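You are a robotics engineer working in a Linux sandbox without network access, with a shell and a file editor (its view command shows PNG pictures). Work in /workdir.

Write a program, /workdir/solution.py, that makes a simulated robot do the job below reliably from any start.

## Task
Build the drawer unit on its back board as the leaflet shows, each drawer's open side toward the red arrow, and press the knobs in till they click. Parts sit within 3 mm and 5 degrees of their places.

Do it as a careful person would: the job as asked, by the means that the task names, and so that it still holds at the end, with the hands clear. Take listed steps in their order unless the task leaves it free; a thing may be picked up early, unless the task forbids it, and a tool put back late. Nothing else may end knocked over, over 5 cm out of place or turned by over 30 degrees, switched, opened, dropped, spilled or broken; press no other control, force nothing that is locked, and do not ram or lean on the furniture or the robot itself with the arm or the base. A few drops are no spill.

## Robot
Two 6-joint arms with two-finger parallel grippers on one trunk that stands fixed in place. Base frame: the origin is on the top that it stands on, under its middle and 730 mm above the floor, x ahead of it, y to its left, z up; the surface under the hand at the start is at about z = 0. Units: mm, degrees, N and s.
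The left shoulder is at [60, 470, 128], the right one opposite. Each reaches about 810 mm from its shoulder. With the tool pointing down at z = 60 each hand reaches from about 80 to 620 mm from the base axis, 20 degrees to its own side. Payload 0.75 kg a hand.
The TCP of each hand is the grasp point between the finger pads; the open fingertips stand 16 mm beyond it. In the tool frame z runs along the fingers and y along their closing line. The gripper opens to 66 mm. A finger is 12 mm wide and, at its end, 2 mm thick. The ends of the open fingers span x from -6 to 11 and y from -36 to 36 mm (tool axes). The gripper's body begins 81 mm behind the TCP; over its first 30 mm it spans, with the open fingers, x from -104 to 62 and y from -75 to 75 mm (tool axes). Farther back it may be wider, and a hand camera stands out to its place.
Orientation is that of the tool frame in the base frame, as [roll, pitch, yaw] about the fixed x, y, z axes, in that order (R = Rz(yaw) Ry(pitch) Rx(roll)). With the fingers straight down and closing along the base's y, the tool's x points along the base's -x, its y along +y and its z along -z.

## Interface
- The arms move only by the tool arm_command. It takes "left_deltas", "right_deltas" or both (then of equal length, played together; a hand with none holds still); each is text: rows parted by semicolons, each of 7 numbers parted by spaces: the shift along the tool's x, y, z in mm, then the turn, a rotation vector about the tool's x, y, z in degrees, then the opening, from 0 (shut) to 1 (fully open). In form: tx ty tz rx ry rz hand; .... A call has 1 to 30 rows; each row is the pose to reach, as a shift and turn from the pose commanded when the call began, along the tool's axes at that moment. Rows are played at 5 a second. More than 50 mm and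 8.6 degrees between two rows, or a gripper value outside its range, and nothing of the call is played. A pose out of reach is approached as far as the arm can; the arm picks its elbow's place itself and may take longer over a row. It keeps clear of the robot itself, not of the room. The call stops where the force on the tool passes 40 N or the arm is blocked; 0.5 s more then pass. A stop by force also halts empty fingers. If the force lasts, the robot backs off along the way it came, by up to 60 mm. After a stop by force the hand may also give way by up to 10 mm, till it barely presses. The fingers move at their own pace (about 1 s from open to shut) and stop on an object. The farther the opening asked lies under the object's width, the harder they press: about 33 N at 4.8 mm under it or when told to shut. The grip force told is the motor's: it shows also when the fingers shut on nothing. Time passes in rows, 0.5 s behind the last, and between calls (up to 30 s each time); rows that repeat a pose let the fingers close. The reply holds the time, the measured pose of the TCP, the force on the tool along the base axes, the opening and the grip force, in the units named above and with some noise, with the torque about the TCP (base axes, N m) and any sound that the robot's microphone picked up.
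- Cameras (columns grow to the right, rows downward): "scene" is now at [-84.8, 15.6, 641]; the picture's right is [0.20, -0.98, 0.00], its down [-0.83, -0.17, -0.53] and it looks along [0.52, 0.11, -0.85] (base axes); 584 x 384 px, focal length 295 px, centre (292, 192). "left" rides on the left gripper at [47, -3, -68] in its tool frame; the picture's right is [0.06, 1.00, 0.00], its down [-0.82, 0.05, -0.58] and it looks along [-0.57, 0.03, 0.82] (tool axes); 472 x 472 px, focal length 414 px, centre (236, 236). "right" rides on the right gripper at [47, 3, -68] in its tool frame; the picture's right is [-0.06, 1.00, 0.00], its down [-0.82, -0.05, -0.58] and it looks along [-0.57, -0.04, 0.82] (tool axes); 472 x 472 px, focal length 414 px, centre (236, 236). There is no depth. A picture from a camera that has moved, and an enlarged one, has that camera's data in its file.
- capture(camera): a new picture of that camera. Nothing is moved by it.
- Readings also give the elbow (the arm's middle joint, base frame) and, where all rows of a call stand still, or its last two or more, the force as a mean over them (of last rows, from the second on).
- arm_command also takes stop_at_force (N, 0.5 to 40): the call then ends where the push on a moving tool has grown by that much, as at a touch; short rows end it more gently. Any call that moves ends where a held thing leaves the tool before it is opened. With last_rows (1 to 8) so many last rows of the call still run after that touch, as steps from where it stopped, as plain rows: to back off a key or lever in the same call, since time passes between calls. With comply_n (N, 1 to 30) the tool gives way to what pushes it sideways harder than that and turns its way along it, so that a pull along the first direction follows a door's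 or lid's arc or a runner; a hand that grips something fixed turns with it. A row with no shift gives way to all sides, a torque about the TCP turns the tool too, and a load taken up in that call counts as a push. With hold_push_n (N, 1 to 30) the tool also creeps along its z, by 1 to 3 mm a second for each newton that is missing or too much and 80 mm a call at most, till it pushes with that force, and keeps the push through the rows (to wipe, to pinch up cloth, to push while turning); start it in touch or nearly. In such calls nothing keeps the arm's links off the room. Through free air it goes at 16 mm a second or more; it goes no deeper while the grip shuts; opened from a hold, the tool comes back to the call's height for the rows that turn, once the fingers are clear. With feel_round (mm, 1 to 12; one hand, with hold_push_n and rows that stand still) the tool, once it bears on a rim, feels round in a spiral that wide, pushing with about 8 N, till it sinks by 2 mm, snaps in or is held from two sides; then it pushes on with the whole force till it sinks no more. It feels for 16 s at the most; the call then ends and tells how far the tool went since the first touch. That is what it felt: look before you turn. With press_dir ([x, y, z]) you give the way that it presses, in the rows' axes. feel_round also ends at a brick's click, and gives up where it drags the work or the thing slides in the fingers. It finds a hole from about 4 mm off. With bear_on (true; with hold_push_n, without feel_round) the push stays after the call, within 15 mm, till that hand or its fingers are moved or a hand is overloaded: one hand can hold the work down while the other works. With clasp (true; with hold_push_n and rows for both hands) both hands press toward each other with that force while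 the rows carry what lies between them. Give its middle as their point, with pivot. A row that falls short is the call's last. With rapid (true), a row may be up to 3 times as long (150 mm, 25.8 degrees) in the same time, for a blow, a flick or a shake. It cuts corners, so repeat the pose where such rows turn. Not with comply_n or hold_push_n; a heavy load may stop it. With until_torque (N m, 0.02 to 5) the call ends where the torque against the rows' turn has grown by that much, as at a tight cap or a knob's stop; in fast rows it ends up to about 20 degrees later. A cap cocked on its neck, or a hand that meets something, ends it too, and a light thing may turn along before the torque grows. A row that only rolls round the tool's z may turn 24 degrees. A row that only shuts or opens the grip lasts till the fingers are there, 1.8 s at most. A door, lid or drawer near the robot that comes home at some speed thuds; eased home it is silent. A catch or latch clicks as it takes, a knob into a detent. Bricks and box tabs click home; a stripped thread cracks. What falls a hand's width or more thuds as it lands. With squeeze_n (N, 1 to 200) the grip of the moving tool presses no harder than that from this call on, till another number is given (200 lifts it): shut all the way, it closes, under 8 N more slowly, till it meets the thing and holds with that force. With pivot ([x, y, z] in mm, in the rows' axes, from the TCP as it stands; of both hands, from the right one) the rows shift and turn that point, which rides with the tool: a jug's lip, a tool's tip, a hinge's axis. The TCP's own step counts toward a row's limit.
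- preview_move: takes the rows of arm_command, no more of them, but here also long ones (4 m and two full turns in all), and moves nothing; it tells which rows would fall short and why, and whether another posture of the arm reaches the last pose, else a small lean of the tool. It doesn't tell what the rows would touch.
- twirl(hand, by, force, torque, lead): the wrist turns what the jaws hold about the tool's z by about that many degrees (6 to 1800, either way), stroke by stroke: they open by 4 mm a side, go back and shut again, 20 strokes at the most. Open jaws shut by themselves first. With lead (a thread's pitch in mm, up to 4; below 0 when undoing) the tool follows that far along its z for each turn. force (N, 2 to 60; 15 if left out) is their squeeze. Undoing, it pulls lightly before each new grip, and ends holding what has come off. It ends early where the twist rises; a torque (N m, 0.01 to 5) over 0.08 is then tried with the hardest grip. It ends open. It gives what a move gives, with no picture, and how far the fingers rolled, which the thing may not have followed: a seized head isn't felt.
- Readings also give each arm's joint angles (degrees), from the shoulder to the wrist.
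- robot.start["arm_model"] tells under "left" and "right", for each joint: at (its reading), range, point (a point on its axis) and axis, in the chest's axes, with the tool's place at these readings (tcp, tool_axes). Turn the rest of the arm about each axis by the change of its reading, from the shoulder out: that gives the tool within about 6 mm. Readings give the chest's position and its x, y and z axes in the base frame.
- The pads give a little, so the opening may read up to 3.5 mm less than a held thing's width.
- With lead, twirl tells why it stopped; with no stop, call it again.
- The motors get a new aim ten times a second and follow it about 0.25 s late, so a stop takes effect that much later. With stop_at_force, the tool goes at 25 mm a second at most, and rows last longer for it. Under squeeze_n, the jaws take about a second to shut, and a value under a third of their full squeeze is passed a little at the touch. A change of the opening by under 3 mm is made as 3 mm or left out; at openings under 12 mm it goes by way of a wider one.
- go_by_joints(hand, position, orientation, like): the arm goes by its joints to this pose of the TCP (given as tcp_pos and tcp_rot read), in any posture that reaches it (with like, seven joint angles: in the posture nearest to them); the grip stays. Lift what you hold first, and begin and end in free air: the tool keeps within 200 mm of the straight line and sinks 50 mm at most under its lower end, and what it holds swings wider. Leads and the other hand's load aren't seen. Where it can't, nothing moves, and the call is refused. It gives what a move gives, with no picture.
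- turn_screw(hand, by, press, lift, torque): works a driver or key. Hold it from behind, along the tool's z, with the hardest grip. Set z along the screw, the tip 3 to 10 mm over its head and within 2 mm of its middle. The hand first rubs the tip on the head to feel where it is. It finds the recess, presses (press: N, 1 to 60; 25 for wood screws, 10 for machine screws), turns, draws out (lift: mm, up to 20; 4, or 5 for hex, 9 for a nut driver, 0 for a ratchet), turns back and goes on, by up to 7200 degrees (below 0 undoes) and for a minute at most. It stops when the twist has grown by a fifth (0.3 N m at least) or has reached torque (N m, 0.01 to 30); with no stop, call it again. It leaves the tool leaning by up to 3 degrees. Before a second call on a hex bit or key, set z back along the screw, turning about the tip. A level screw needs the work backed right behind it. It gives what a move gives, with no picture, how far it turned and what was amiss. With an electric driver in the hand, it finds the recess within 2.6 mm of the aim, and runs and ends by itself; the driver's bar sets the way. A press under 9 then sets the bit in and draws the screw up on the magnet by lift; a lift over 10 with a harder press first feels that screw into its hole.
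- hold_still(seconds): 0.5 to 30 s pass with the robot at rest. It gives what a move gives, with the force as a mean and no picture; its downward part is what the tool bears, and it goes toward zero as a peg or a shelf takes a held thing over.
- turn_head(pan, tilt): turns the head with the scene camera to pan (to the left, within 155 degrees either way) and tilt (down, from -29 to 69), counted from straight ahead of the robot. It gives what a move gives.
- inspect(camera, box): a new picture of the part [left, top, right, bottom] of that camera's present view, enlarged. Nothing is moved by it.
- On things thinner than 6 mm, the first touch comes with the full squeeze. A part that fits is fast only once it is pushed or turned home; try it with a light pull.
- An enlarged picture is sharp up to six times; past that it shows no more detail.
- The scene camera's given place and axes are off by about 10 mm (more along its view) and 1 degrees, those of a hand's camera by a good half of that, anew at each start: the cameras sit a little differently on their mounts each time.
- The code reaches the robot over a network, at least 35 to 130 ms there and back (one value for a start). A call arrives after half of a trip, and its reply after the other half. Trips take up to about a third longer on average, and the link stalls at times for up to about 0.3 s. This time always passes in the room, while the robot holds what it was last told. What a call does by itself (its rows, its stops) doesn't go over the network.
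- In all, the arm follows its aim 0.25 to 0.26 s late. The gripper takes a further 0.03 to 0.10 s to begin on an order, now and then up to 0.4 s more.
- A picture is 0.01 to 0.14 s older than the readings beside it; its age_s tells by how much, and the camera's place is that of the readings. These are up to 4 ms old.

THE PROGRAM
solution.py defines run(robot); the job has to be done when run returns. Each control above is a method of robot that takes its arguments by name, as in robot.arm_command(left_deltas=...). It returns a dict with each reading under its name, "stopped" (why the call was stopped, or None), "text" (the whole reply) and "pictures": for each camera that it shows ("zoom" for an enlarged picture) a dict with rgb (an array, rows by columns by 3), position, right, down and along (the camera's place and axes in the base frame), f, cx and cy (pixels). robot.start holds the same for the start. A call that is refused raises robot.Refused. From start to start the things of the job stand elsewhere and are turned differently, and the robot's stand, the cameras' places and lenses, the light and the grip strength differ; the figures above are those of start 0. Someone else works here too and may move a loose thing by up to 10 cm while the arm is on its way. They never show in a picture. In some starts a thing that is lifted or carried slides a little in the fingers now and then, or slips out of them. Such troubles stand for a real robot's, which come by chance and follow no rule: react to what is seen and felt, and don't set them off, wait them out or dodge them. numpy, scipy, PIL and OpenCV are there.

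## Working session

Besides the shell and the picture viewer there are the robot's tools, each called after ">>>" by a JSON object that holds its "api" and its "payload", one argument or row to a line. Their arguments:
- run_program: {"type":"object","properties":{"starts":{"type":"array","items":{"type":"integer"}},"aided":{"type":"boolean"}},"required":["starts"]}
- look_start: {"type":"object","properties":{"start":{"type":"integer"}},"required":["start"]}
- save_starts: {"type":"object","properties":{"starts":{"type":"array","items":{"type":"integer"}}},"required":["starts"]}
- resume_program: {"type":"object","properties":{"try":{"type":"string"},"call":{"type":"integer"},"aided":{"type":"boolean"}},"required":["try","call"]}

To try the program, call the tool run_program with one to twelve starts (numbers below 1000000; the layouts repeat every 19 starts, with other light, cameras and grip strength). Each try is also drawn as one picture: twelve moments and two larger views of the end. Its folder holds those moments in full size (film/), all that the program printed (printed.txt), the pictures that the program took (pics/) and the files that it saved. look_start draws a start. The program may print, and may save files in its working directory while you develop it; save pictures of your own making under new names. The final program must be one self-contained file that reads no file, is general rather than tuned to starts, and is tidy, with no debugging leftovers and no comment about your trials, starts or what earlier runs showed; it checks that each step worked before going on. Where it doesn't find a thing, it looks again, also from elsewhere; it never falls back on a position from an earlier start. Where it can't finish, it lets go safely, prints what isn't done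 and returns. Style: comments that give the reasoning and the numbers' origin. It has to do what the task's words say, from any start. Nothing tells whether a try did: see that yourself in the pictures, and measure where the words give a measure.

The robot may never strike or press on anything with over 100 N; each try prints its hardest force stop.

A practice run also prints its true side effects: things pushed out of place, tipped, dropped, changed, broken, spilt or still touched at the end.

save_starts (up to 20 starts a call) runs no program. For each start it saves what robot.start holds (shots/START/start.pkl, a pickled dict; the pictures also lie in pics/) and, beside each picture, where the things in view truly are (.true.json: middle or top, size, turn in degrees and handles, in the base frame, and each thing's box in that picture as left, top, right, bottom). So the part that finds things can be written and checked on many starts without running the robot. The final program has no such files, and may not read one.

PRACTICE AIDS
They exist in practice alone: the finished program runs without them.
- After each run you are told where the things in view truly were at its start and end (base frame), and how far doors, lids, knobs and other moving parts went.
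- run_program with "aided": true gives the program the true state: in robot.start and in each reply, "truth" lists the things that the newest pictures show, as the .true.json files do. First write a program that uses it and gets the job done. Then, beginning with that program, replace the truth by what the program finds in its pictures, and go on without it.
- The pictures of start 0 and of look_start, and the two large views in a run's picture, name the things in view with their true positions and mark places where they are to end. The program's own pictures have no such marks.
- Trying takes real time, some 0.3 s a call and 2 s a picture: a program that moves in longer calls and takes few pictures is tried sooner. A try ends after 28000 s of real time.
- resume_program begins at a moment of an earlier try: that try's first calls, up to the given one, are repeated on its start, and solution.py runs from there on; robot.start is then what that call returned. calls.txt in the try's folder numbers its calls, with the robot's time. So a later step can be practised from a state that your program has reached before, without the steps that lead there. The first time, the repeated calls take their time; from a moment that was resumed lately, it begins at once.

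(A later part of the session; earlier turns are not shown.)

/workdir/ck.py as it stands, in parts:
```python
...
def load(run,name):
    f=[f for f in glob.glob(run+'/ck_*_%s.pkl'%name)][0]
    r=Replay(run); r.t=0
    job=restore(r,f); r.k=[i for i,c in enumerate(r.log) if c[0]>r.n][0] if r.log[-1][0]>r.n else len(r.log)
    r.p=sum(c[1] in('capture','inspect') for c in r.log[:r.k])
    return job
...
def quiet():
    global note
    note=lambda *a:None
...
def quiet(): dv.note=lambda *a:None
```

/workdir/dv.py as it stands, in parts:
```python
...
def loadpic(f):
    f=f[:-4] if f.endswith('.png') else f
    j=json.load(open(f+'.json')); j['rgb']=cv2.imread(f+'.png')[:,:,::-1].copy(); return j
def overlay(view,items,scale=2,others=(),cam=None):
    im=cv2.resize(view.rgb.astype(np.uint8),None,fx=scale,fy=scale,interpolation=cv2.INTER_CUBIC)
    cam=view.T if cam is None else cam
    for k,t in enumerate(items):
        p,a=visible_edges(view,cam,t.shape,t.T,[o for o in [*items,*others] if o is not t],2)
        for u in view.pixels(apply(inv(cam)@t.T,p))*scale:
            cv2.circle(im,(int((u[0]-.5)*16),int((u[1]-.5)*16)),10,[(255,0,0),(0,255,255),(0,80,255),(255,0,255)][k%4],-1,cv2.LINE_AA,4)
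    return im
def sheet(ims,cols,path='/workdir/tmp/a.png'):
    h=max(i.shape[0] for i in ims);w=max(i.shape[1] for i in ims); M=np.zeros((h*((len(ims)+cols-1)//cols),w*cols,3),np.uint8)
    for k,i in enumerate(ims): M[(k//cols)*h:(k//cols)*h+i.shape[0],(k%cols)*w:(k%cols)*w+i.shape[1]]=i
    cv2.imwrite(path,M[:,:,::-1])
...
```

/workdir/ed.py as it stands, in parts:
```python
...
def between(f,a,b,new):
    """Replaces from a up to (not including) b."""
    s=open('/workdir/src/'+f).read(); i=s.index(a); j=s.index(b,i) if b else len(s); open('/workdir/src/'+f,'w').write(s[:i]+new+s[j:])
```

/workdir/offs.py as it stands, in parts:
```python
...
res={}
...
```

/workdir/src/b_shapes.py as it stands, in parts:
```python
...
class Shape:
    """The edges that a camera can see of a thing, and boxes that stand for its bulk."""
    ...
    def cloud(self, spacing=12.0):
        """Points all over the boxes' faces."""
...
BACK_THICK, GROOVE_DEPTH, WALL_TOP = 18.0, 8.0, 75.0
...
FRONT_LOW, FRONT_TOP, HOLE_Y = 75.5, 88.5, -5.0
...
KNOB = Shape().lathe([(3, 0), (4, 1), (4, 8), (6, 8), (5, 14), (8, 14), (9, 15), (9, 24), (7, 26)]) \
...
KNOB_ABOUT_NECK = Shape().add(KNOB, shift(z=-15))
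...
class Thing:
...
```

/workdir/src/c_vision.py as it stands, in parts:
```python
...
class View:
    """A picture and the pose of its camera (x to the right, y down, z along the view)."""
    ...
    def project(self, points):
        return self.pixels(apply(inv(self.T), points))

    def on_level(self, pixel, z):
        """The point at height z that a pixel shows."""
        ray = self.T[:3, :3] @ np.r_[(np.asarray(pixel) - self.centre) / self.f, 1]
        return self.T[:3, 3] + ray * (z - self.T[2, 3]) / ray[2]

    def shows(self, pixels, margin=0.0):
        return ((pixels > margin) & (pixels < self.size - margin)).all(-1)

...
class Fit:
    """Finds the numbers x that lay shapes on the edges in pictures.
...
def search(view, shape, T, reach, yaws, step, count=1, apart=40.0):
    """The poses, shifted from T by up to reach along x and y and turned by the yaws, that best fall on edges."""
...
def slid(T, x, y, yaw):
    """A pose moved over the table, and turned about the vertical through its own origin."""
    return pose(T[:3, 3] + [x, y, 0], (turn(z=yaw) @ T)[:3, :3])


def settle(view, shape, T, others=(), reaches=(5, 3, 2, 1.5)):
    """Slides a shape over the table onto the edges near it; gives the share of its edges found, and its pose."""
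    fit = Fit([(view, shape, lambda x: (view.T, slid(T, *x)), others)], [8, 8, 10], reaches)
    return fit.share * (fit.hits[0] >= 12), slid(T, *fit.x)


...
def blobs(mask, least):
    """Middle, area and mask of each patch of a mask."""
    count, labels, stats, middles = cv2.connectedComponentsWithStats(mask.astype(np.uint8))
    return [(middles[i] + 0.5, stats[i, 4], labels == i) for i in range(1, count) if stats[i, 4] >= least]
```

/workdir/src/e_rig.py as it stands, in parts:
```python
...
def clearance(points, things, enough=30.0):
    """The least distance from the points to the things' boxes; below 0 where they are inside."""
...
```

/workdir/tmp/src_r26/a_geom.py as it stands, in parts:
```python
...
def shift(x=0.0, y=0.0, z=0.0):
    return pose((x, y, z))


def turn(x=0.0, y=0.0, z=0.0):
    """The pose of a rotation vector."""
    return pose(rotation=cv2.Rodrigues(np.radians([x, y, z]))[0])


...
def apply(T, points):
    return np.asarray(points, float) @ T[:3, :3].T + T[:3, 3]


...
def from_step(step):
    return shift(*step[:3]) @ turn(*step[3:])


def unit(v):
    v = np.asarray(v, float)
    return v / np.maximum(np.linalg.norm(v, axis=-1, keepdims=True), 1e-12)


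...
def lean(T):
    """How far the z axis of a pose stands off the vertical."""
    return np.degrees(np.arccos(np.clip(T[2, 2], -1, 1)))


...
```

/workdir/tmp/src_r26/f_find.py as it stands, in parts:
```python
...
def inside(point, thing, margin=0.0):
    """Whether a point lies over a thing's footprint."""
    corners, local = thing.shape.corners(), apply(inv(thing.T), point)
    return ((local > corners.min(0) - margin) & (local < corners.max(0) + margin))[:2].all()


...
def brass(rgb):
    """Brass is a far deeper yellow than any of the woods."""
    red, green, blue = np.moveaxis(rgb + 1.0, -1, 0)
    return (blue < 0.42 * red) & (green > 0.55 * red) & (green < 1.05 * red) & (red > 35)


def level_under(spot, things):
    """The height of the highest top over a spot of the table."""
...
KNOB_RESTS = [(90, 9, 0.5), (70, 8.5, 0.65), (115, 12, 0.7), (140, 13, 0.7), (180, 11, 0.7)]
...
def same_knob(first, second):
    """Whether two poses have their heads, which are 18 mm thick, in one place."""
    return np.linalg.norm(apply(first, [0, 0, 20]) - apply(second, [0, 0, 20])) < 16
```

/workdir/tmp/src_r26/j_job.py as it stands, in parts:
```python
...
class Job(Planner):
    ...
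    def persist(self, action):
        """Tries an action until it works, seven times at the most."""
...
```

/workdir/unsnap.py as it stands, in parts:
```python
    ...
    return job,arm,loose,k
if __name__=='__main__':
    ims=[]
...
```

```bash
cd /workdir; export OMP_NUM_THREADS=1 OPENBLAS_NUM_THREADS=1; cat >> offs.py <<'E'
H={'cross':(96.5,83),'long':(96.5,75),'short':(54.5,75),'drawer':(28.5,75)}
for kind,(h,rim) in H.items():
    print(kind,[(round(float(o[0,2]+h*np.radians(abs(o[0,4]))-rim),1),e[:2]) for _,e,o in sorted(res[kind],key=lambda r:-(r[2][0,2]+h*np.radians(abs(r[2][0,4]))))][:9])
E
python3 offs.py 23 26 | tail -4; grep -h -B2 "FAULT" runs/026_start*/notes.txt | grep -v held | paste - - - | cut -c1-100 | head -30; cat tmp/o0.txt; ls tmp/snaps | cut -c1-11 | uniq -c
```

```text
cross [(-4.2, 'in'), (-5.5, 'se'), (-5.8, 'se'), (-5.8, 'se'), (-6.1, 'se'), (-6.4, 'se'), (-6.5, 'se'), (-6.9, 'se'), (-7.1, 'TR')]
long [(-6.4, 'se'), (-6.5, 'se'), (-7.1, 'se'), (-7.1, 'se'), (-7.3, 'se'), (-7.4, 'se'), (-7.9, 'se'), (-8.7, 'se'), (-8.9, 'in')]
short [(-2.6, 'in'), (-2.6, 'in'), (-3.2, 'TR'), (-4.5, 'se'), (-5.8, 'se'), (-6.2, 'se'), (-6.7, 'se'), (-7.3, 'se'), (-7.3, 'se')]
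drawer [(-6.1, 'se'), (-6.5, 'se'), (-6.8, 'se'), (-7.0, 'se'), (-7.1, 'se'), (-7.5, 'se'), (-7.9, 'se'), (-8.2, 'se'), (-8.8, 'se')]
  off [ -0.28  -0.03  87.38 -12.37   2.5    0.44]	  FAULT 0 -1.30	--
  off [ -2.75   2.48  84.8  -11.76   3.96   0.2 ]	  FAULT 0 1.30	--
  off [ -3.74   4.68  72.9  -13.96   4.14   1.11]	  FAULT 0 1.30	--
  off [-1.09  1.58 74.38 -0.89  0.27  0.04]	  FAULT 1 0.80	--
  off [-2.64  1.69 74.61 -0.6   3.11 -0.11]	  FAULT 1 0.80	--
  off [-1.47  0.15  6.03 -0.21 -1.68  0.06]	  FAULT 0 0.80	--
  off [ -2.68   1.65  77.81 -15.08   3.42   1.  ]	  FAULT 0 1.30	--
  off [-0.73  0.64  5.97  0.21  0.25 -0.5 ]	  FAULT 0 0.80	--
  off [ 3.46 -0.61  3.66 -0.56 -3.05 -0.24]	  FAULT 0 0.80	--
  off [ -3.75   1.68  85.93 -12.19   3.85   0.54]	  FAULT 0 1.30	--
  off [ -2.52   0.79  86.3  -11.97   3.89   0.55]	  FAULT 0 1.30	--
  off [ -4.63   0.86  76.41 -15.03   4.32   0.86]	  FAULT 0 1.30	--
  off [  0.59  -2.44  77.19 -12.81   1.59  -0.05]	  FAULT 0 -1.30	--
  off [ -2.99  -0.6   75.19 -12.64   5.28  -0.07]	  FAULT 0 1.30	--
  off [-0.44 -0.83  7.94 -0.41  0.04 -0.03]	  FAULT 0 0.80	--
  off [-4.42  2.08 67.08 -0.04  5.88 -0.06]	  FAULT 1 0.80	--
  off [ -2.73   1.78  76.2  -12.51   5.54  -0.07]	  FAULT 0 1.30	--
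  off [ -1.82   3.38  82.63 -11.31   3.39   1.06]	  FAULT 0 1.30	--
  off [ -3.07   2.97  84.79 -11.79   3.96   0.75]	  FAULT 0 1.30	--
  off [-2.35  0.97 72.14 -0.23  1.93 -0.1 ]	  FAULT 1 0.80	--
  off [ -2.51   0.23  75.81 -12.96   5.    -0.09]	  FAULT 0 1.30	--
  off [-2.23  2.73  6.89  0.65  1.09  0.16]	  FAULT 0 0.80	--
  off [  1.39  -2.36  78.04 -12.9    3.6    0.31]	  FAULT 0 -1.30	--
  off [-1.03  0.27  6.47 -0.06 -0.29 -0.33]	  FAULT 0 0.80	--
  off [-0.5  -0.03  6.74 -0.01 -0.08 -0.16]	  FAULT 0 0.80	--
  off [-1.02 -0.34  7.24  0.19 -0.99 -0.36]	  FAULT 0 0.80	--
  off [-10.86  -1.47   9.18  -0.52  25.09  -0.11]	  FAULT 0 0.80	
     13 026_start40
     13 026_start49
      8 026_start50
     12 026_start53
     72 026_start54
```

```bash
cd /workdir; export OMP_NUM_THREADS=1 OPENBLAS_NUM_THREADS=1; awk '/checkpoint s12/{f=1} f' runs/026_start40/notes.txt | grep "^  knob\|^plan\|TROUBLE\|checkpoint" | cut -c1-200; grep -h "^  knob" runs/023*/notes.txt runs/026*/notes.txt | awk '{print $NF}' | sort -n | awk '{a[NR]=$1} END{for(i=1;i<=NR;i+=5) printf "%s ",a[i]; print NR}'; sed -n 715,745p runs/026_start40/calls.txt | cut -c1-80
```

```text
checkpoint s12 after call 465 t 768.70
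  knob [ 480.31 -356.44    9.  ] [0.58 0.81 0.  ] 0.67
  knob [ 413.68 -355.34    9.  ] [-1.   -0.03  0.  ] 0.78
  knob [ 294.36 -281.45   10.  ] [0. 0. 1.] 0.76
  knob [ 194.37 -280.37   10.  ] [0. 0. 1.] 0.75
  knob [ 203.96 -352.86    9.  ] [-1.    0.07  0.  ] 0.66
  knob [ 459.64 -291.97    9.  ] [-0.56 -0.83  0.  ] 0.39
plan knob None 15.92 ('right', array([ 294.36, -281.45,   10.  ]), 45, 18, False) t 797.50 call 480
checkpoint s13 after call 509 t 851.50
plan knob None 5.91 ('right', array([ 194.37, -280.37,   10.  ]), 45, 18, False) t 851.50 call 509
checkpoint s14 after call 533 t 903.80
plan knob None 26.62 ('right', array([ 413.68, -355.34,    9.  ]), 15, 18, False) t 903.80 call 533
checkpoint s15 after call 579 t 989.70
plan knob None 56.63 ('right', array([ 480.31, -356.44,    9.  ]), 15, 18, array([390., -13.,   9.])) t 989.70 call 579
plan knob None 2.10 ('left', array([389.78, -13.17,   9.  ]), 45, 18, False) t 1053.80 call 593
checkpoint s16 after call 623 t 1108.70
plan knob None 54.15 ('right', array([ 203.96, -352.86,    9.  ]), 20, 26.0, array([243.5 , -93.74,   9.  ])) t 1108.70 call 623
TROUBLE the right arm stopped: stopped in row 3 (right hand): the held thing left the tool; the commanded pose is now the measured one t 1138.30 call 629
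  knob [ 203.1  -362.09    9.  ] [-1.    0.06  0.  ] 0.71
  knob [ 431.1  -301.75    3.37] [ 0.87 -0.35  0.34] 0.57
plan knob None 57.05 ('right', array([ 203.1 , -362.09,    9.  ]), 20, 26.0, array([243.5 , -93.74,   9.  ])) t 1162.90 call 645
plan knob None 2.10 ('right', array([243.19, -94.8 ,   9.  ]), 45, 18, False) t 1203.10 call 658
TROUBLE the right arm stopped: stopped in row 3 (right hand): the held thing left the tool; the commanded pose is now the measured one t 1215.50 call 663
  knob [ 431.16 -302.42    3.37] [ 0.88 -0.33  0.34] 0.52
  knob [222.79 -82.54   3.37] [-0.84  0.43  0.34] 0.51
plan knob None 53.93 ('right', array([222.79, -82.54,   3.37]), 20, 18, array([215., -92.,   9.])) t 1235.80 call 675
plan knob None 2.84 ('right', array([215.27, -93.  ,   9.  ]), 45, 18, False) t 1275.20 call 688
checkpoint s17 after call 717 t 1323.80
plan knob None inf None t 1323.80 call 717
TROUBLE no knob is within reach t 1323.80 call 717
  knob [ 455.6  -291.42    9.  ] [-0.5  -0.86  0.  ] 0.38
plan knob None inf None t 1350.50 call 733
TROUBLE no knob is within reach t 1350.50 call 733
  knob [ 458.56 -293.86    9.  ] [-0.65 -0.76  0.  ] 0.36
plan knob None inf None t 1370.00 call 747
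TROUBLE no knob is within reach t 1370.00 call 747
  knob [ 431.38 -301.91    3.37] [ 0.88 -0.34  0.34] 0.49
plan knob None inf None t 1386.10 call 759
TROUBLE no knob is within reach t 1386.10 call 759
  knob [ 431.56 -322.34    9.  ] [0.18 0.98 0.  ] 0.44
plan knob None 55.76 ('right', array([ 431.56, -322.34,    9.  ]), 0, 12, array([243.5 , -93.74,   9.  ])) t 1411.80 call 777
TROUBLE a knob isn't where it was t 1430.60 call 779
  knob [ 458.62 -292.11    9.  ] [-0.62 -0.78  0.  ] 0.39
plan knob None inf None t 1455.00 call 795
TROUBLE no knob is within reach t 1455.00 call 795
  knob [ 431.09 -302.64    3.37] [ 0.88 -0.33  0.34] 0.59
plan knob None inf None t 1465.20 call 803
TROUBLE no knob is within reach t 1465.20 call 803
0.36 0.39 0.43 0.45 0.49 0.53 0.59 0.64 0.65 0.66 0.66 0.67 0.67 0.69 0.69 0.71 0.72 0.73 0.74 0.75 0.76 0.77 0.78 0.80 0.82 124
715 1323.8 s arm_command
716 1323.9 s capture
717 1324.0 s inspect
718 1331.7 s arm_command
719 1331.8 s inspect
720 1332.9 s inspect
721 1334.2 s inspect
722 1334.7 s inspect
723 1334.8 s inspect
724 1338.0 s arm_command
725 1338.1 s capture
726 1341.6 s arm_command
727 1341.7 s capture
728 1344.0 s arm_command
729 1344.1 s capture
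730 1347.6 s arm_command
731 1347.7 s capture
732 1350.5 s arm_command
733 1350.6 s capture
734 1354.0 s arm_command
735 1354.1 s inspect
736 1355.3 s inspect
737 1356.8 s inspect
738 1357.3 s inspect
739 1357.4 s inspect
740 1360.6 s arm_command
741 1360.7 s capture
742 1364.2 s arm_command
743 1364.3 s capture
744 1366.6 s arm_command
745 1366.7 s capture
```

```bash
cd /workdir; export OMP_NUM_THREADS=1 OPENBLAS_NUM_THREADS=1; cat > kv.py <<'E'
# SRC=old python3 kv.py RUN CK [steps]: saves the arguments of each find_knobs call of a replay
from ck import *
import dv
quiet(); run,name=sys.argv[1:3]
job=load('runs/'+run,name); os.makedirs('tmp/knobs',exist_ok=True); fk=dv.find_knobs
def find_knobs(view,others,blinds):
    r=job.robot; n=r.log[r.k-1][0]; res=fk(view,others,blinds)
    pack=lambda ts:[(t.name,t.T,t.shape.boxes) for t in ts]
    pickle.dump((r.files[r.p-1],view.T,pack(others),pack(blinds),[(k.T,k.share) for k in res]),open('tmp/knobs/%s_%d.pkl'%(run,n),'wb'))
    return res
dv.find_knobs=find_knobs; job.robot.n=0
ff=job.fetch
try:
    for _ in range(int(sys.argv[3]) if len(sys.argv)>3 else 1): job.persist(job.next_step)
except (KeyboardInterrupt,Trouble,AssertionError,IndexError) as e: print(repr(e))
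E
(SRC=tmp/src_r26 timeout 570 python3 kv.py 026_start40 s17 & SRC=tmp/src_r26 timeout 570 python3 kv.py 026_start40 s16; wait); ls tmp/knobs
```

```text
Trouble('no knob is within reach')
026_start40_639.pkl
026_start40_641.pkl
026_start40_643.pkl
026_start40_645.pkl
026_start40_673.pkl
026_start40_675.pkl
026_start40_725.pkl
026_start40_727.pkl
026_start40_729.pkl
026_start40_731.pkl
026_start40_733.pkl
026_start40_741.pkl
026_start40_743.pkl
026_start40_745.pkl
026_start40_747.pkl
026_start40_755.pkl
026_start40_757.pkl
026_start40_759.pkl
026_start40_769.pkl
026_start40_771.pkl
026_start40_773.pkl
026_start40_775.pkl
026_start40_777.pkl
026_start40_789.pkl
026_start40_791.pkl
026_start40_793.pkl
026_start40_795.pkl
026_start40_803.pkl
```

```bash
cd /workdir; export OMP_NUM_THREADS=1 OPENBLAS_NUM_THREADS=1; cat > t28.py <<'E'
from dv import *
def loadk(f):
    pic,T,others,blinds,res=pickle.load(open(f,'rb'))
    def unpack(ts):
        out=[]
        for n,TT,boxes in ts:
            s=Shape(); s.boxes=boxes; out.append(Thing(n,s,TT))
        return out
    return View(loadpic(pic),T),unpack(others),unpack(blinds),res
if __name__=='__main__':
    ims=[]
    for f in sorted(glob.glob('tmp/knobs/*40_*')):
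        v,o,b,res=loadk(f); p=v.project([445,-308,9])
        if v.shows(p,20):
            im=overlay(v,[Thing('k',KNOB,T) for T,s in res],4); x,y=(p*4).astype(int)
            im=np.ascontiguousarray(cv2.copyMakeBorder(im,200,200,200,200,0)[y:y+400,x:x+400]); cv2.putText(im,f[-7:-4]+' '+' '.join('%.2f'%s for T,s in res),(5,20),0,.7,(255,255,255),2); ims.append(im)
    sheet(ims[:15],5)
E
python3 t28.py
```

```text
(no output)
```

View /workdir/tmp/a.png

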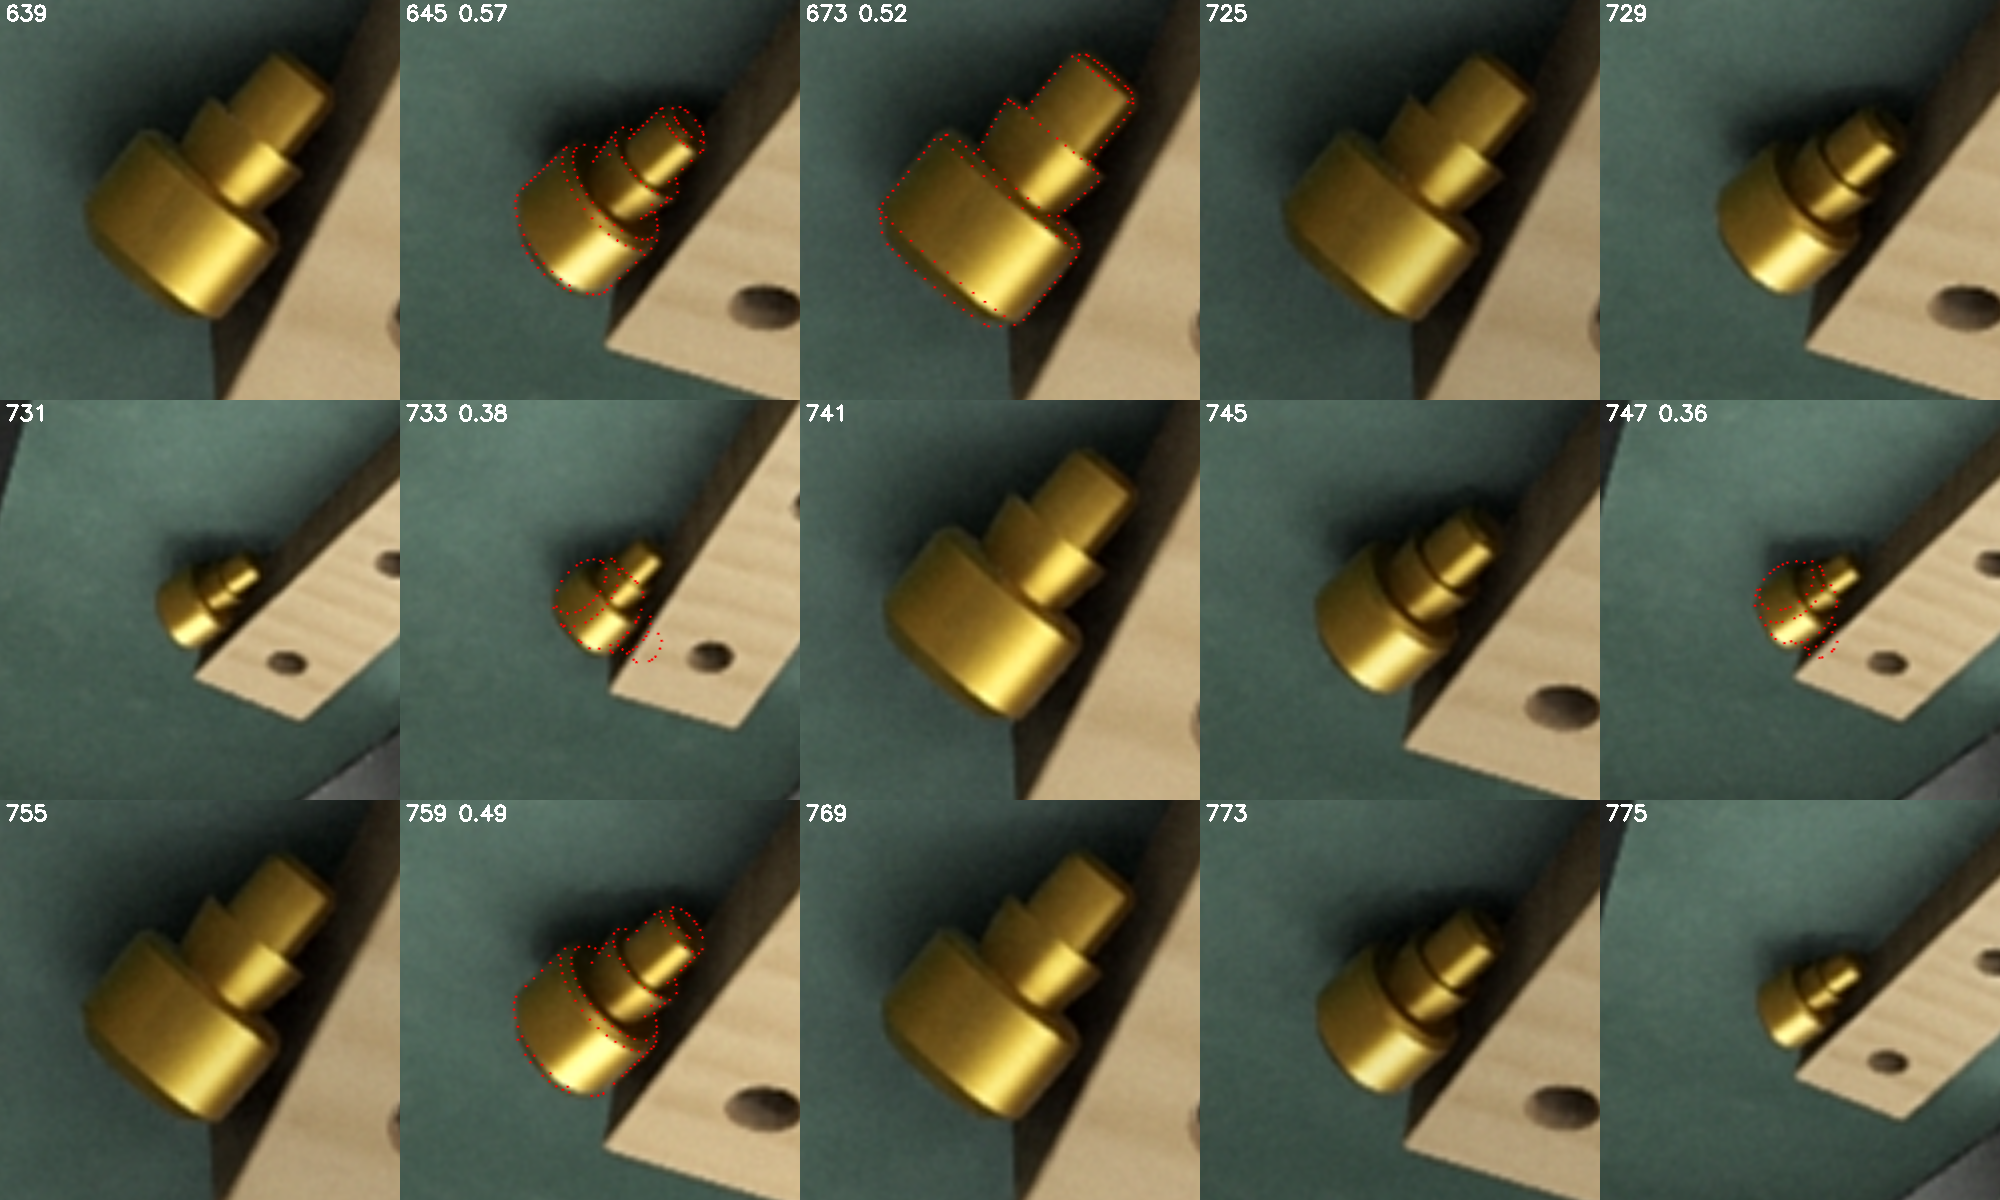

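```bash
cd /workdir; export OMP_NUM_THREADS=1 OPENBLAS_NUM_THREADS=1; cat > t29.py <<'E'
from t28 import *
ims=[]
for n in (639,729,731):
    view,others,blinds,res=loadk('tmp/knobs/026_start40_%d.pkl'%n)
    pixel = np.linalg.norm(view.on_level(view.size / 2, 0) - view.T[:3, 3]) / view.f
    mask = brass(cv2.GaussianBlur(view.rgb, (0, 0), 1.0))
    for middle,area,_ in blobs(mask, 50 / pixel ** 2):
        print(n,view.on_level(middle,9),area*pixel**2)
        if np.linalg.norm(view.on_level(middle,9)[:2]-[445,-308])>25: continue
        reach = [np.sqrt(area) * pixel * 0.6 + 4] * 2
        for tilt,height,least in KNOB_RESTS[:3]:
            spot = view.on_level(middle, height) * [1, 1, 0]
            print('  ',tilt,level_under(spot,others))
            T, yaws = shift(*spot + [0, 0, height]) @ turn(y=-tilt), np.arange(0, 360, 15)
            for T in search(view, KNOB_ABOUT_NECK, T, reach, yaws, 1.5, count=4, apart=4):
                share, T = settle(view, KNOB_ABOUT_NECK, T, others + blinds, (4, 2.5, 1.5))
                fit=Fit([(view,KNOB_ABOUT_NECK,lambda x:(view.T,T@from_step([*x,0])),others+blinds)],[3,3,3,15,15],(4,2.5,1.5)); T2=T@from_step([*fit.x,0])
                print('     %.2f'%share,T[:3,3],T[:3,2],'free %.2f'%fit.share,T2[:3,3],T2[:3,2])
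print([ (o.name,o.T[:3,3]) for o in others if o.name=='strip'])
E
python3 t29.py
```

```text
639 [ 443.36 -307.31    9.  ] 417.66036945082675
   90 0.0
     0.32 [ 449.68 -301.3     9.  ] [0.24 0.97 0.  ] free 0.30 [ 449.41 -301.53    9.87] [0.21 0.98 0.01]
     0.50 [ 442.02 -307.02    9.  ] [ 0.97 -0.24  0.  ] free 0.87 [ 443.52 -307.48    9.04] [ 0.9  -0.33  0.28]
     0.26 [ 445.81 -308.08    9.  ] [0.24 0.97 0.  ] free 0.27 [ 446.57 -307.82    7.5 ] [ 0.26  0.96 -0.05]
     0.00 [ 443.32 -290.12    9.  ] [-0.22 -0.98  0.  ] free 0.34 [ 441.67 -289.6     8.58] [-0.11 -0.99 -0.01]
   70 0.0
     0.45 [ 443.97 -308.83    8.5 ] [ 0.82 -0.46  0.34] free 0.57 [ 443.23 -309.12    8.49] [ 0.87 -0.4   0.28]
     0.52 [ 445.11 -304.4     8.5 ] [ 0.9  -0.26  0.34] free 0.54 [ 443.92 -304.8    11.01] [ 0.9  -0.29  0.32]
     0.39 [ 453.61 -294.59    8.5 ] [0.18 0.92 0.34] free 0.36 [ 453.68 -294.97    8.47] [0.23 0.93 0.28]
     0.31 [ 449.58 -304.96    8.5 ] [0.   0.94 0.34] free 0.29 [ 449.6  -305.1     8.05] [0.   0.95 0.31]
   115 0.0
     0.26 [ 445.79 -306.44   12.  ] [-0.28 -0.86 -0.42] free 0.31 [ 446.65 -306.09   11.19] [-0.27 -0.86 -0.43]
     0.21 [ 449.19 -295.58   12.  ] [-0.22 -0.88 -0.42] free 0.31 [ 449.73 -294.56   11.02] [-0.15 -0.86 -0.49]
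     0.22 [ 455.76 -297.05   12.  ] [ 0.04 -0.91 -0.42] free 0.21 [ 455.62 -297.63   12.13] [-0.01 -0.93 -0.36]
     0.24 [ 439.12 -296.9    12.  ] [ 0.03 -0.91 -0.42] free 0.32 [ 438.8  -298.44   11.97] [-0.06 -0.99 -0.16]
729 [ 443.92 -306.99    9.  ] 199.40753337501437
   90 0.0
     0.45 [ 451.46 -304.59    9.  ] [-0.58 -0.81  0.  ] free 0.52 [ 452.23 -304.21    7.83] [-0.58 -0.81  0.05]
     0.32 [ 433.95 -307.47    9.  ] [0.56 0.83 0.  ] free 0.37 [ 434.64 -307.13    8.5 ] [0.56 0.83 0.02]
     0.46 [ 451.34 -299.12    9.  ] [-0.23 -0.97  0.  ] free 0.36 [ 451.24 -299.17    8.7 ] [-0.23 -0.97  0.05]
     0.36 [ 452.8  -304.56    9.  ] [-0.64 -0.77  0.  ] free 0.57 [ 453.17 -304.02    7.08] [-0.55 -0.83  0.08]
   70 0.0
     0.38 [ 440.91 -305.6     8.5 ] [0.17 0.92 0.34] free 0.37 [ 440.8  -306.12    8.28] [0.27 0.92 0.28]
     0.40 [ 450.71 -305.92    8.5 ] [-0.78 -0.52  0.34] free 0.43 [ 451.2  -306.06    7.81] [-0.78 -0.49  0.39]
     0.28 [ 434.95 -306.09    8.5 ] [0.29 0.89 0.34] free 0.27 [ 435.15 -306.44    8.29] [0.33 0.9  0.28]
     0.76 [ 444.18 -306.89    8.5 ] [ 0.87 -0.35  0.34] free 0.77 [ 443.86 -306.81    8.34] [ 0.9  -0.33  0.3 ]
   115 0.0
     0.32 [ 442.19 -296.81   12.  ] [-0.04 -0.91 -0.42] free 0.27 [ 442.57 -296.19   11.53] [-0.05 -0.89 -0.45]
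     0.26 [ 436.74 -296.48   12.  ] [ 0.01 -0.91 -0.42] free 0.42 [ 436.81 -297.74   11.3 ] [-0.13 -0.95 -0.28]
     0.24 [ 453.81 -297.66   12.  ] [-0.28 -0.86 -0.42] free 0.26 [ 453.07 -296.64   12.5 ] [-0.18 -0.83 -0.53]
     0.24 [ 447.77 -296.89   12.  ] [-0.05 -0.9  -0.42] free 0.28 [ 448.25 -296.78   13.14] [ 0.02 -0.87 -0.48]
731 [ 217.39 -473.78    9.  ] 866.4196435824914
731 [ 214.24 -410.55    9.  ] 412.3537781011582
731 [ 277.42 -474.17    9.  ] 713.2766942009919
731 [ 268.95 -406.62    9.  ] 173.998993071587
731 [ 442.12 -306.13    9.  ] 181.74552358504806
   90 0.0
     0.46 [ 445.05 -308.24    9.  ] [-0.93 -0.36  0.  ] free 0.53 [ 445.58 -309.17    9.46] [-0.92 -0.39  0.08]
     0.42 [ 440.13 -311.97    9.  ] [-1.   -0.08  0.  ] free 0.55 [ 439.84 -312.42    8.67] [-0.99  0.01  0.14]
     0.50 [ 436.55 -307.28    9.  ] [-0.69 -0.73  0.  ] free 0.56 [ 436.32 -307.37    8.84] [-0.69 -0.72  0.12]
     0.48 [ 448.88 -304.31    9.  ] [-0.5  -0.87  0.  ] free 0.53 [ 448.94 -304.45    8.83] [-0.5  -0.86  0.02]
   70 0.0
     0.44 [ 439.23 -305.67    8.5 ] [0.08 0.94 0.34] free 0.35 [ 439.18 -305.2     8.53] [0.14 0.88 0.46]
     0.44 [ 440.05 -305.57    8.5 ] [0.04 0.94 0.34] free 0.47 [ 439.81 -304.66    8.65] [0.04 0.89 0.46]
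     0.51 [ 434.22 -305.55    8.5 ] [0.09 0.93 0.34] free 0.46 [ 434.33 -304.5     8.76] [0.05 0.88 0.46]
     0.53 [ 436.88 -311.      8.5 ] [-0.9  -0.26  0.34] free 0.58 [ 436.93 -311.44    8.34] [-0.92 -0.19  0.34]
   115 0.0
     0.50 [ 427.89 -312.38   12.  ] [-0.1  -0.9  -0.42] free 0.52 [ 427.67 -312.78   11.85] [-0.15 -0.91 -0.39]
     0.40 [ 434.53 -310.39   12.  ] [ 0.16 -0.89 -0.42] free 0.33 [ 434.99 -310.41   11.96] [ 0.19 -0.91 -0.36]
     0.43 [ 440.13 -297.49   12.  ] [-0.04 -0.91 -0.42] free 0.50 [ 438.72 -295.65   11.15] [-0.08 -0.82 -0.57]
     0.52 [ 448.6  -297.05   12.  ] [ 0.02 -0.91 -0.42] free 0.50 [ 448.83 -297.03   12.44] [ 0.01 -0.87 -0.49]
[('strip', array([ 320.09, -281.94,    0.  ]))]
```

```bash
cd /workdir; export OMP_NUM_THREADS=1 OPENBLAS_NUM_THREADS=1; grep -c "^brass" runs/026*/notes.txt; for r in 38 49 50 51 53 54 40; do awk -v r=$r '/^checkpoint/{c=$2} /^brass/{print "026_start" r, c}' runs/026_start$r/notes.txt | uniq; done | grep -v "40 s1[67]" > tmp/kjobs.txt; cat tmp/kjobs.txt; sed -i 's/^ff=job.fetch/left=[sum(1 for l in open("runs\/%s\/notes.txt"%run).read().split("checkpoint %s "%name)[1].split("checkpoint")[0].split("\\n") if l.startswith("brass"))]; bf=job.find_knobs\ndef fk2():\n    bf(); left[0]-=1\n    if not left[0]: raise KeyboardInterrupt\njob.find_knobs=fk2/' kv.py; cat tmp/kjobs.txt | SRC=tmp/src_r26 timeout 560 xargs -P2 -L1 python3 kv.py; ls tmp/knobs | wc -l
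```

```text
runs/026_start38/notes.txt:2
runs/026_start40/notes.txt:9
runs/026_start49/notes.txt:1
runs/026_start50/notes.txt:5
runs/026_start51/notes.txt:1
runs/026_start53/notes.txt:2
runs/026_start54/notes.txt:2
runs/026_start55/notes.txt:0
026_start38 s12
026_start38 s13
026_start49 s12
026_start50 s12
026_start50 s15
026_start50 s16
026_start51 s12
026_start53 s12
026_start53 s17
026_start54 s12
026_start40 s12
KeyboardInterrupt()
KeyboardInterrupt()
KeyboardInterrupt()
KeyboardInterrupt()
KeyboardInterrupt()
KeyboardInterrupt()
KeyboardInterrupt()
KeyboardInterrupt()
KeyboardInterrupt()
KeyboardInterrupt()
KeyboardInterrupt()
113
```

```bash
cd /workdir; export OMP_NUM_THREADS=1 OPENBLAS_NUM_THREADS=1; python3 - <<'E'
from ed import *
between('f_find.py','# How a knob may rest:','def same_knob','''# How a knob may rest: the turn of its axis from upright, the height of its neck, and by how much it has to fit better
# than the usual two. It lies on its head's side or tipped onto its peg; a fallen one may have its peg up, on something
# or in the air.
KNOB_RESTS = [(90, 9, 0), (73, 8.7, 0.03), (115, 12, 0.1), (140, 13, 0.1), (180, 11, 0.1)]


def find_knobs(view, others, blinds):
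    """The shares and poses of knobs that stand in their strip's holes, or rest on the table, the strip or the unit."""
    found, pixel = [], np.linalg.norm(view.on_level(view.size / 2, 0) - view.T[:3, 3]) / view.f
    mask = brass(cv2.GaussianBlur(view.rgb, (0, 0), 1.0))
    view.heed = cv2.dilate(mask.astype(np.uint8), np.ones((1 + 2 * round(2.5 / pixel),) * 2))
    for (middle, area, _), level in product(blobs(mask, 50 / pixel ** 2), (0, 17, BACK_THICK + FRONT_TOP)):
        reach = [np.sqrt(area) * pixel * 0.6 + 4] * 2
        for tilt, height, doubt in KNOB_RESTS + [(0, 8, 0)] * (level == 17):
            spot = view.on_level(middle, level + height + 5 * (tilt == 0)) * [1, 1, 0]
            if abs(level_under(spot, others) - level) > 2 or any(inside(spot, each) for each in others if each.name == "tray"):
                continue
            rest = shift(*spot + [0, 0, level + height]) @ turn(y=-tilt)
            for yaws in np.arange(0, 360, 15).reshape(6, 4) if tilt % 180 else [[0]]:
                for T in search(view, KNOB_ABOUT_NECK, rest, reach, yaws, 1.5, count=1 if tilt % 180 else 3, apart=4):
                    def place(x):
                        return view.T, slid(T, *x[:3]) @ turn(y=x[3])

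                    fit = Fit([(view, KNOB_ABOUT_NECK, place, others + blinds)], [8, 8, 10, 2 if tilt else 0.1], (4, 2.5, 1.5))
                    T = place(fit.x)[1] @ shift(z=-15)
                    if fit.hits[0] > 20 and (not tilt or clearance(apply(T, KNOB.cloud()), others) > -4):
                        found.append((fit.share - doubt - 0.1 * (level > 0 and tilt > 0), T))
    return best_knobs(found)


def best_knobs(found):
    """Of the shares and poses for one knob, the best."""
    knobs = []
    for share, T in sorted(found, key=lambda fit: -fit[0]):
        if share > 0.55 and not any(same_knob(T, each) for _, each in knobs):
            knobs.append((share, T))
    return knobs


''')
E
cat > t30.py <<'E'
from t28 import *
import multiprocessing as mp
def one(f):
    view,others,blinds,res=loadk(f); t=time.time(); new=find_knobs(view,others,blinds)
    return f,res,new,time.time()-t
if __name__=='__main__':
    out=mp.Pool(2).map(one,sorted(glob.glob('tmp/knobs/*.pkl')),1); pickle.dump(out,open('tmp/knobs_out.pkl','wb'))
    print('time',np.mean([o[3] for o in out]),max(o[3] for o in out))
    for f,res,new,t in out:
        fm=lambda T:'(%d %d %d|%d %d)'%(*apply(T,[0,0,20]),lean(T),np.degrees(np.arctan2(T[1,2],T[0,2]))*(lean(T)>5))
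        s=[]
        for sh,T in new:
            m=[(TT,ss) for TT,ss in res if same_knob(T,TT)]
            s.append('%.2f'%sh+fm(T)+('' if m and m[0][0][:3,2]@T[:3,2]>.97 else ' WAS %.2f'%m[0][1]+fm(m[0][0]) if m else ' NEW'))
        s+=['GONE %.2f'%ss+fm(TT) for TT,ss in res if not any(same_knob(T,TT) for _,T in new)]
        if s: print(f[19:-4],' ; '.join(s))
E
timeout 570 python3 t30.py
```

```text
time 1.249192742119848 4.4594504833221436
38_600 0.99(458 -214 29|0 0) ; 0.95(409 -214 29|0 0)
38_602 0.98(359 -214 29|0 0) ; 0.94(409 -214 29|0 0) ; 0.94(459 -214 29|0 0)
38_604 0.96(359 -214 29|0 0) ; 0.89(409 -214 29|0 0) ; 0.86(213 -268 8|90 -149) ; 0.85(241 -308 8|90 -165)
38_606 0.91(209 -215 29|0 0) ; 0.83(214 -268 8|90 -149) ; 0.79(242 -308 8|90 -165)
38_655 0.96(459 -214 29|0 0) ; 0.89(409 -214 29|0 0)
38_657 0.95(409 -214 29|0 0) ; 0.89(241 -308 8|90 -165) ; 0.81(213 -268 8|90 -149)
38_659 0.91(209 -215 29|0 0) ; 0.86(242 -308 8|90 -165) ; 0.85(214 -268 8|90 -149)
40_470 0.80(491 -340 9|89 54) ; 0.79(448 -309 10|73 -20) NEW
40_472 0.91(393 -355 9|89 -178) ; 0.79(491 -339 9|89 54) WAS 0.35(491 -340 9|90 -126)
40_474 0.91(294 -281 29|0 0)
40_476 0.95(294 -281 29|0 0) ; 0.90(194 -280 29|0 0) ; 0.81(184 -351 9|89 175)
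40_478 0.96(294 -281 29|0 0) ; 0.93(194 -280 29|0 0) ; 0.75(183 -351 8|90 175)
40_480 0.97(293 -281 29|0 0) ; 0.74(447 -308 10|72 -20) WAS 0.39(448 -308 9|90 -124)
40_639 0.82(448 -309 10|73 -20) NEW
40_641 0.83(183 -360 8|90 176)
40_643 0.77(183 -361 9|89 176)
40_645 0.73(447 -308 10|72 -20)
40_673 GONE 0.52(448 -309 10|70 -20)
40_675 0.78(206 -73 10|70 154)
40_725 0.80(448 -309 10|73 -20) NEW
40_729 0.75(447 -308 10|72 -20) NEW
40_733 0.56(447 -304 10|73 -3) WAS 0.38(445 -308 9|90 -120)
40_745 0.72(448 -308 10|72 -20) NEW
40_747 GONE 0.36(445 -309 9|90 -130)
40_759 0.71(448 -308 10|72 -18)
40_773 0.66(448 -308 10|72 -19) NEW
40_775 0.60(444 -309 9|89 -23) NEW
40_777 0.55(447 -304 10|73 -5) WAS 0.44(435 -302 9|90 79)
40_789 0.76(448 -309 10|73 -20) NEW
40_793 0.78(447 -308 10|72 -20) NEW
40_795 0.62(445 -308 9|89 -25) WAS 0.39(446 -307 9|90 -128)
40_803 GONE 0.59(448 -309 10|70 -20)
49_594 0.72(505 -271 8|90 156) ; 0.65(468 -234 8|90 97)
49_596 0.83(506 -272 8|90 156) ; 0.80(389 -252 8|90 -48) ; 0.57(465 -235 8|90 102)
49_598 0.92(504 -272 9|89 156) ; 0.87(295 -282 9|89 35) ; 0.60(467 -235 9|88 98) ; GONE 0.52(389 -252 9|90 -48)
49_600 0.89(201 -201 29|0 0)
49_602 0.96(201 -202 29|0 0) ; 0.59(166 -273 9|89 126) ; GONE 0.54(214 -178 10|70 74)
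50_573 0.86(444 -144 9|89 138) ; 0.80(506 -164 8|90 20)
50_575 0.84(505 -164 8|90 20) ; 0.71(408 -185 9|89 156) ; 0.69(443 -144 9|89 138)
50_577 0.88(252 -170 9|89 51) ; 0.83(195 -204 9|89 -71) ; GONE 0.85(205 -106 30|0 0) ; GONE 0.48(222 -94 9|90 0)
50_592 0.83(444 -144 9|89 138) ; 0.83(507 -164 8|90 20)
50_594 0.87(506 -164 8|90 20) ; 0.86(408 -185 8|90 157) ; 0.70(444 -144 9|89 138)
50_596 0.87(252 -170 9|89 51) ; 0.79(195 -204 9|89 -71)
50_624 0.87(148 -102 10|70 -4) NEW
50_626 0.85(252 -170 9|89 51)
50_628 0.78(444 -143 9|89 137)
50_630 0.82(148 -103 10|70 -4)
50_640 0.81(444 -144 9|89 138) ; 0.81(506 -164 8|90 20)
50_642 0.88(408 -185 9|89 157) ; 0.86(505 -164 8|90 20) ; 0.72(443 -144 9|89 138)
50_644 0.89(408 -184 8|90 156) ; 0.84(444 -143 8|90 138) ; GONE 0.66(316 -167 10|70 20)
50_646 0.88(315 -166 10|70 20) ; 0.83(196 -203 8|90 -71)
50_674 0.82(147 -103 10|70 -4)
50_774 0.86(504 -164 8|90 20) ; 0.84(444 -144 9|89 138)
50_776 0.87(503 -163 8|90 21) ; 0.78(408 -185 9|89 156) ; 0.76(443 -144 9|89 138)
50_854 0.80(444 -144 9|89 138)
50_857 0.82(167 44 9|89 -135)
51_443 0.88(470 -199 29|0 0) ; 0.76(490 -240 9|89 154)
51_445 0.92(470 -199 29|0 0) ; 0.82(490 -240 8|90 154) ; 0.81(368 -256 8|90 -29) ; GONE 0.40(310 -287 9|90 -73)
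51_447 0.91(205 -290 9|89 -142) ; 0.90(162 -244 8|90 -117) ; 0.82(368 -256 9|89 -29) ; 0.63(310 -288 8|90 -76)
53_587 0.92(413 -321 29|0 0) ; 0.92(463 -322 29|0 0)
53_589 0.95(414 -321 29|0 0) ; 0.95(464 -321 29|0 0) ; 0.69(383 -392 8|91 102)
53_591 0.95(413 -321 29|0 0) ; 0.81(221 -374 9|89 -119) ; 0.68(382 -392 8|90 102) ; 0.68(295 -387 9|89 -68)
53_593 0.88(212 -321 29|0 0) ; 0.79(220 -375 8|90 -119)
53_810 0.81(387 -112 9|89 83)
54_615 0.95(405 -309 29|0 0) ; 0.88(467 -340 8|90 -156) NEW
54_617 0.97(405 -307 29|0 0) ; 0.87(467 -338 8|90 -155) ; 0.57(400 -386 9|89 74)
54_619 0.93(404 -308 29|0 0) ; 0.87(267 -391 8|90 -77) ; 0.82(465 -339 9|89 -154) ; 0.62(400 -386 9|89 70)
54_621 0.91(204 -307 29|0 0) ; 0.74(403 -309 29|0 0)
54_623 0.94(204 -306 29|0 0) ; 0.74(265 -392 9|89 -79) ; 0.56(165 -362 9|89 -58)
54_722 0.95(405 -309 29|0 0) ; 0.91(466 -340 8|90 -156) NEW
54_724 0.96(405 -308 29|0 0) ; 0.86(401 -387 9|89 71) NEW ; 0.80(467 -339 8|90 -155)
54_726 0.94(405 -307 29|0 0) ; 0.80(466 -338 8|90 -155) ; 0.71(267 -391 9|89 -76) ; GONE 0.38(396 -385 9|90 84)
54_728 0.71(265 -392 8|90 -77) ; GONE 0.55(166 -361 9|90 -58)
54_730 0.94(404 -309 29|0 0) ; 0.88(166 -362 9|89 -57) ; 0.85(464 -340 8|90 -155)
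54_732 0.95(405 -308 29|0 0) ; 0.92(467 -339 8|90 -155) ; 0.89(401 -387 9|89 71)
54_743 0.91(405 -307 29|0 0) ; 0.60(268 -388 10|72 -80) WAS 0.56(268 -390 9|90 93) ; GONE 0.53(402 -384 9|90 75) ; GONE 0.45(419 -342 9|90 107)
```

```bash
cd /workdir; export OMP_NUM_THREADS=1 OPENBLAS_NUM_THREADS=1; cat > t31.py <<'E'
from t28 import *
out=pickle.load(open('tmp/knobs_out.pkl','rb')); ims=[]
for f,res,new,t in out:
    for TT,ss in res:
        if not any(same_knob(TT,T) for _,T in new):
            v,o,b,_=loadk(f); p=v.project(apply(TT,[0,0,15])); mask=brass(cv2.GaussianBlur(v.rgb,(0,0),1.0))
            im=overlay(v,[Thing('k',KNOB,TT)],2); x,y=(p*2).astype(int); m=cv2.resize(mask.astype(np.uint8),None,fx=2,fy=2,interpolation=cv2.INTER_NEAREST)
            cs,_=cv2.findContours(m,cv2.RETR_LIST,cv2.CHAIN_APPROX_NONE); cv2.drawContours(im,cs,-1,(0,0,255),1)
            im=np.ascontiguousarray(cv2.copyMakeBorder(im,150,150,150,150,0)[y:y+300,x:x+300]); cv2.putText(im,f[19:-4]+' %.1f'%clearance(apply(TT,KNOB.cloud()),o),(5,20),0,.7,(255,255,255),2); ims.append(im)
sheet(ims,5)
E
python3 t31.py
```

```text
(no output)
```

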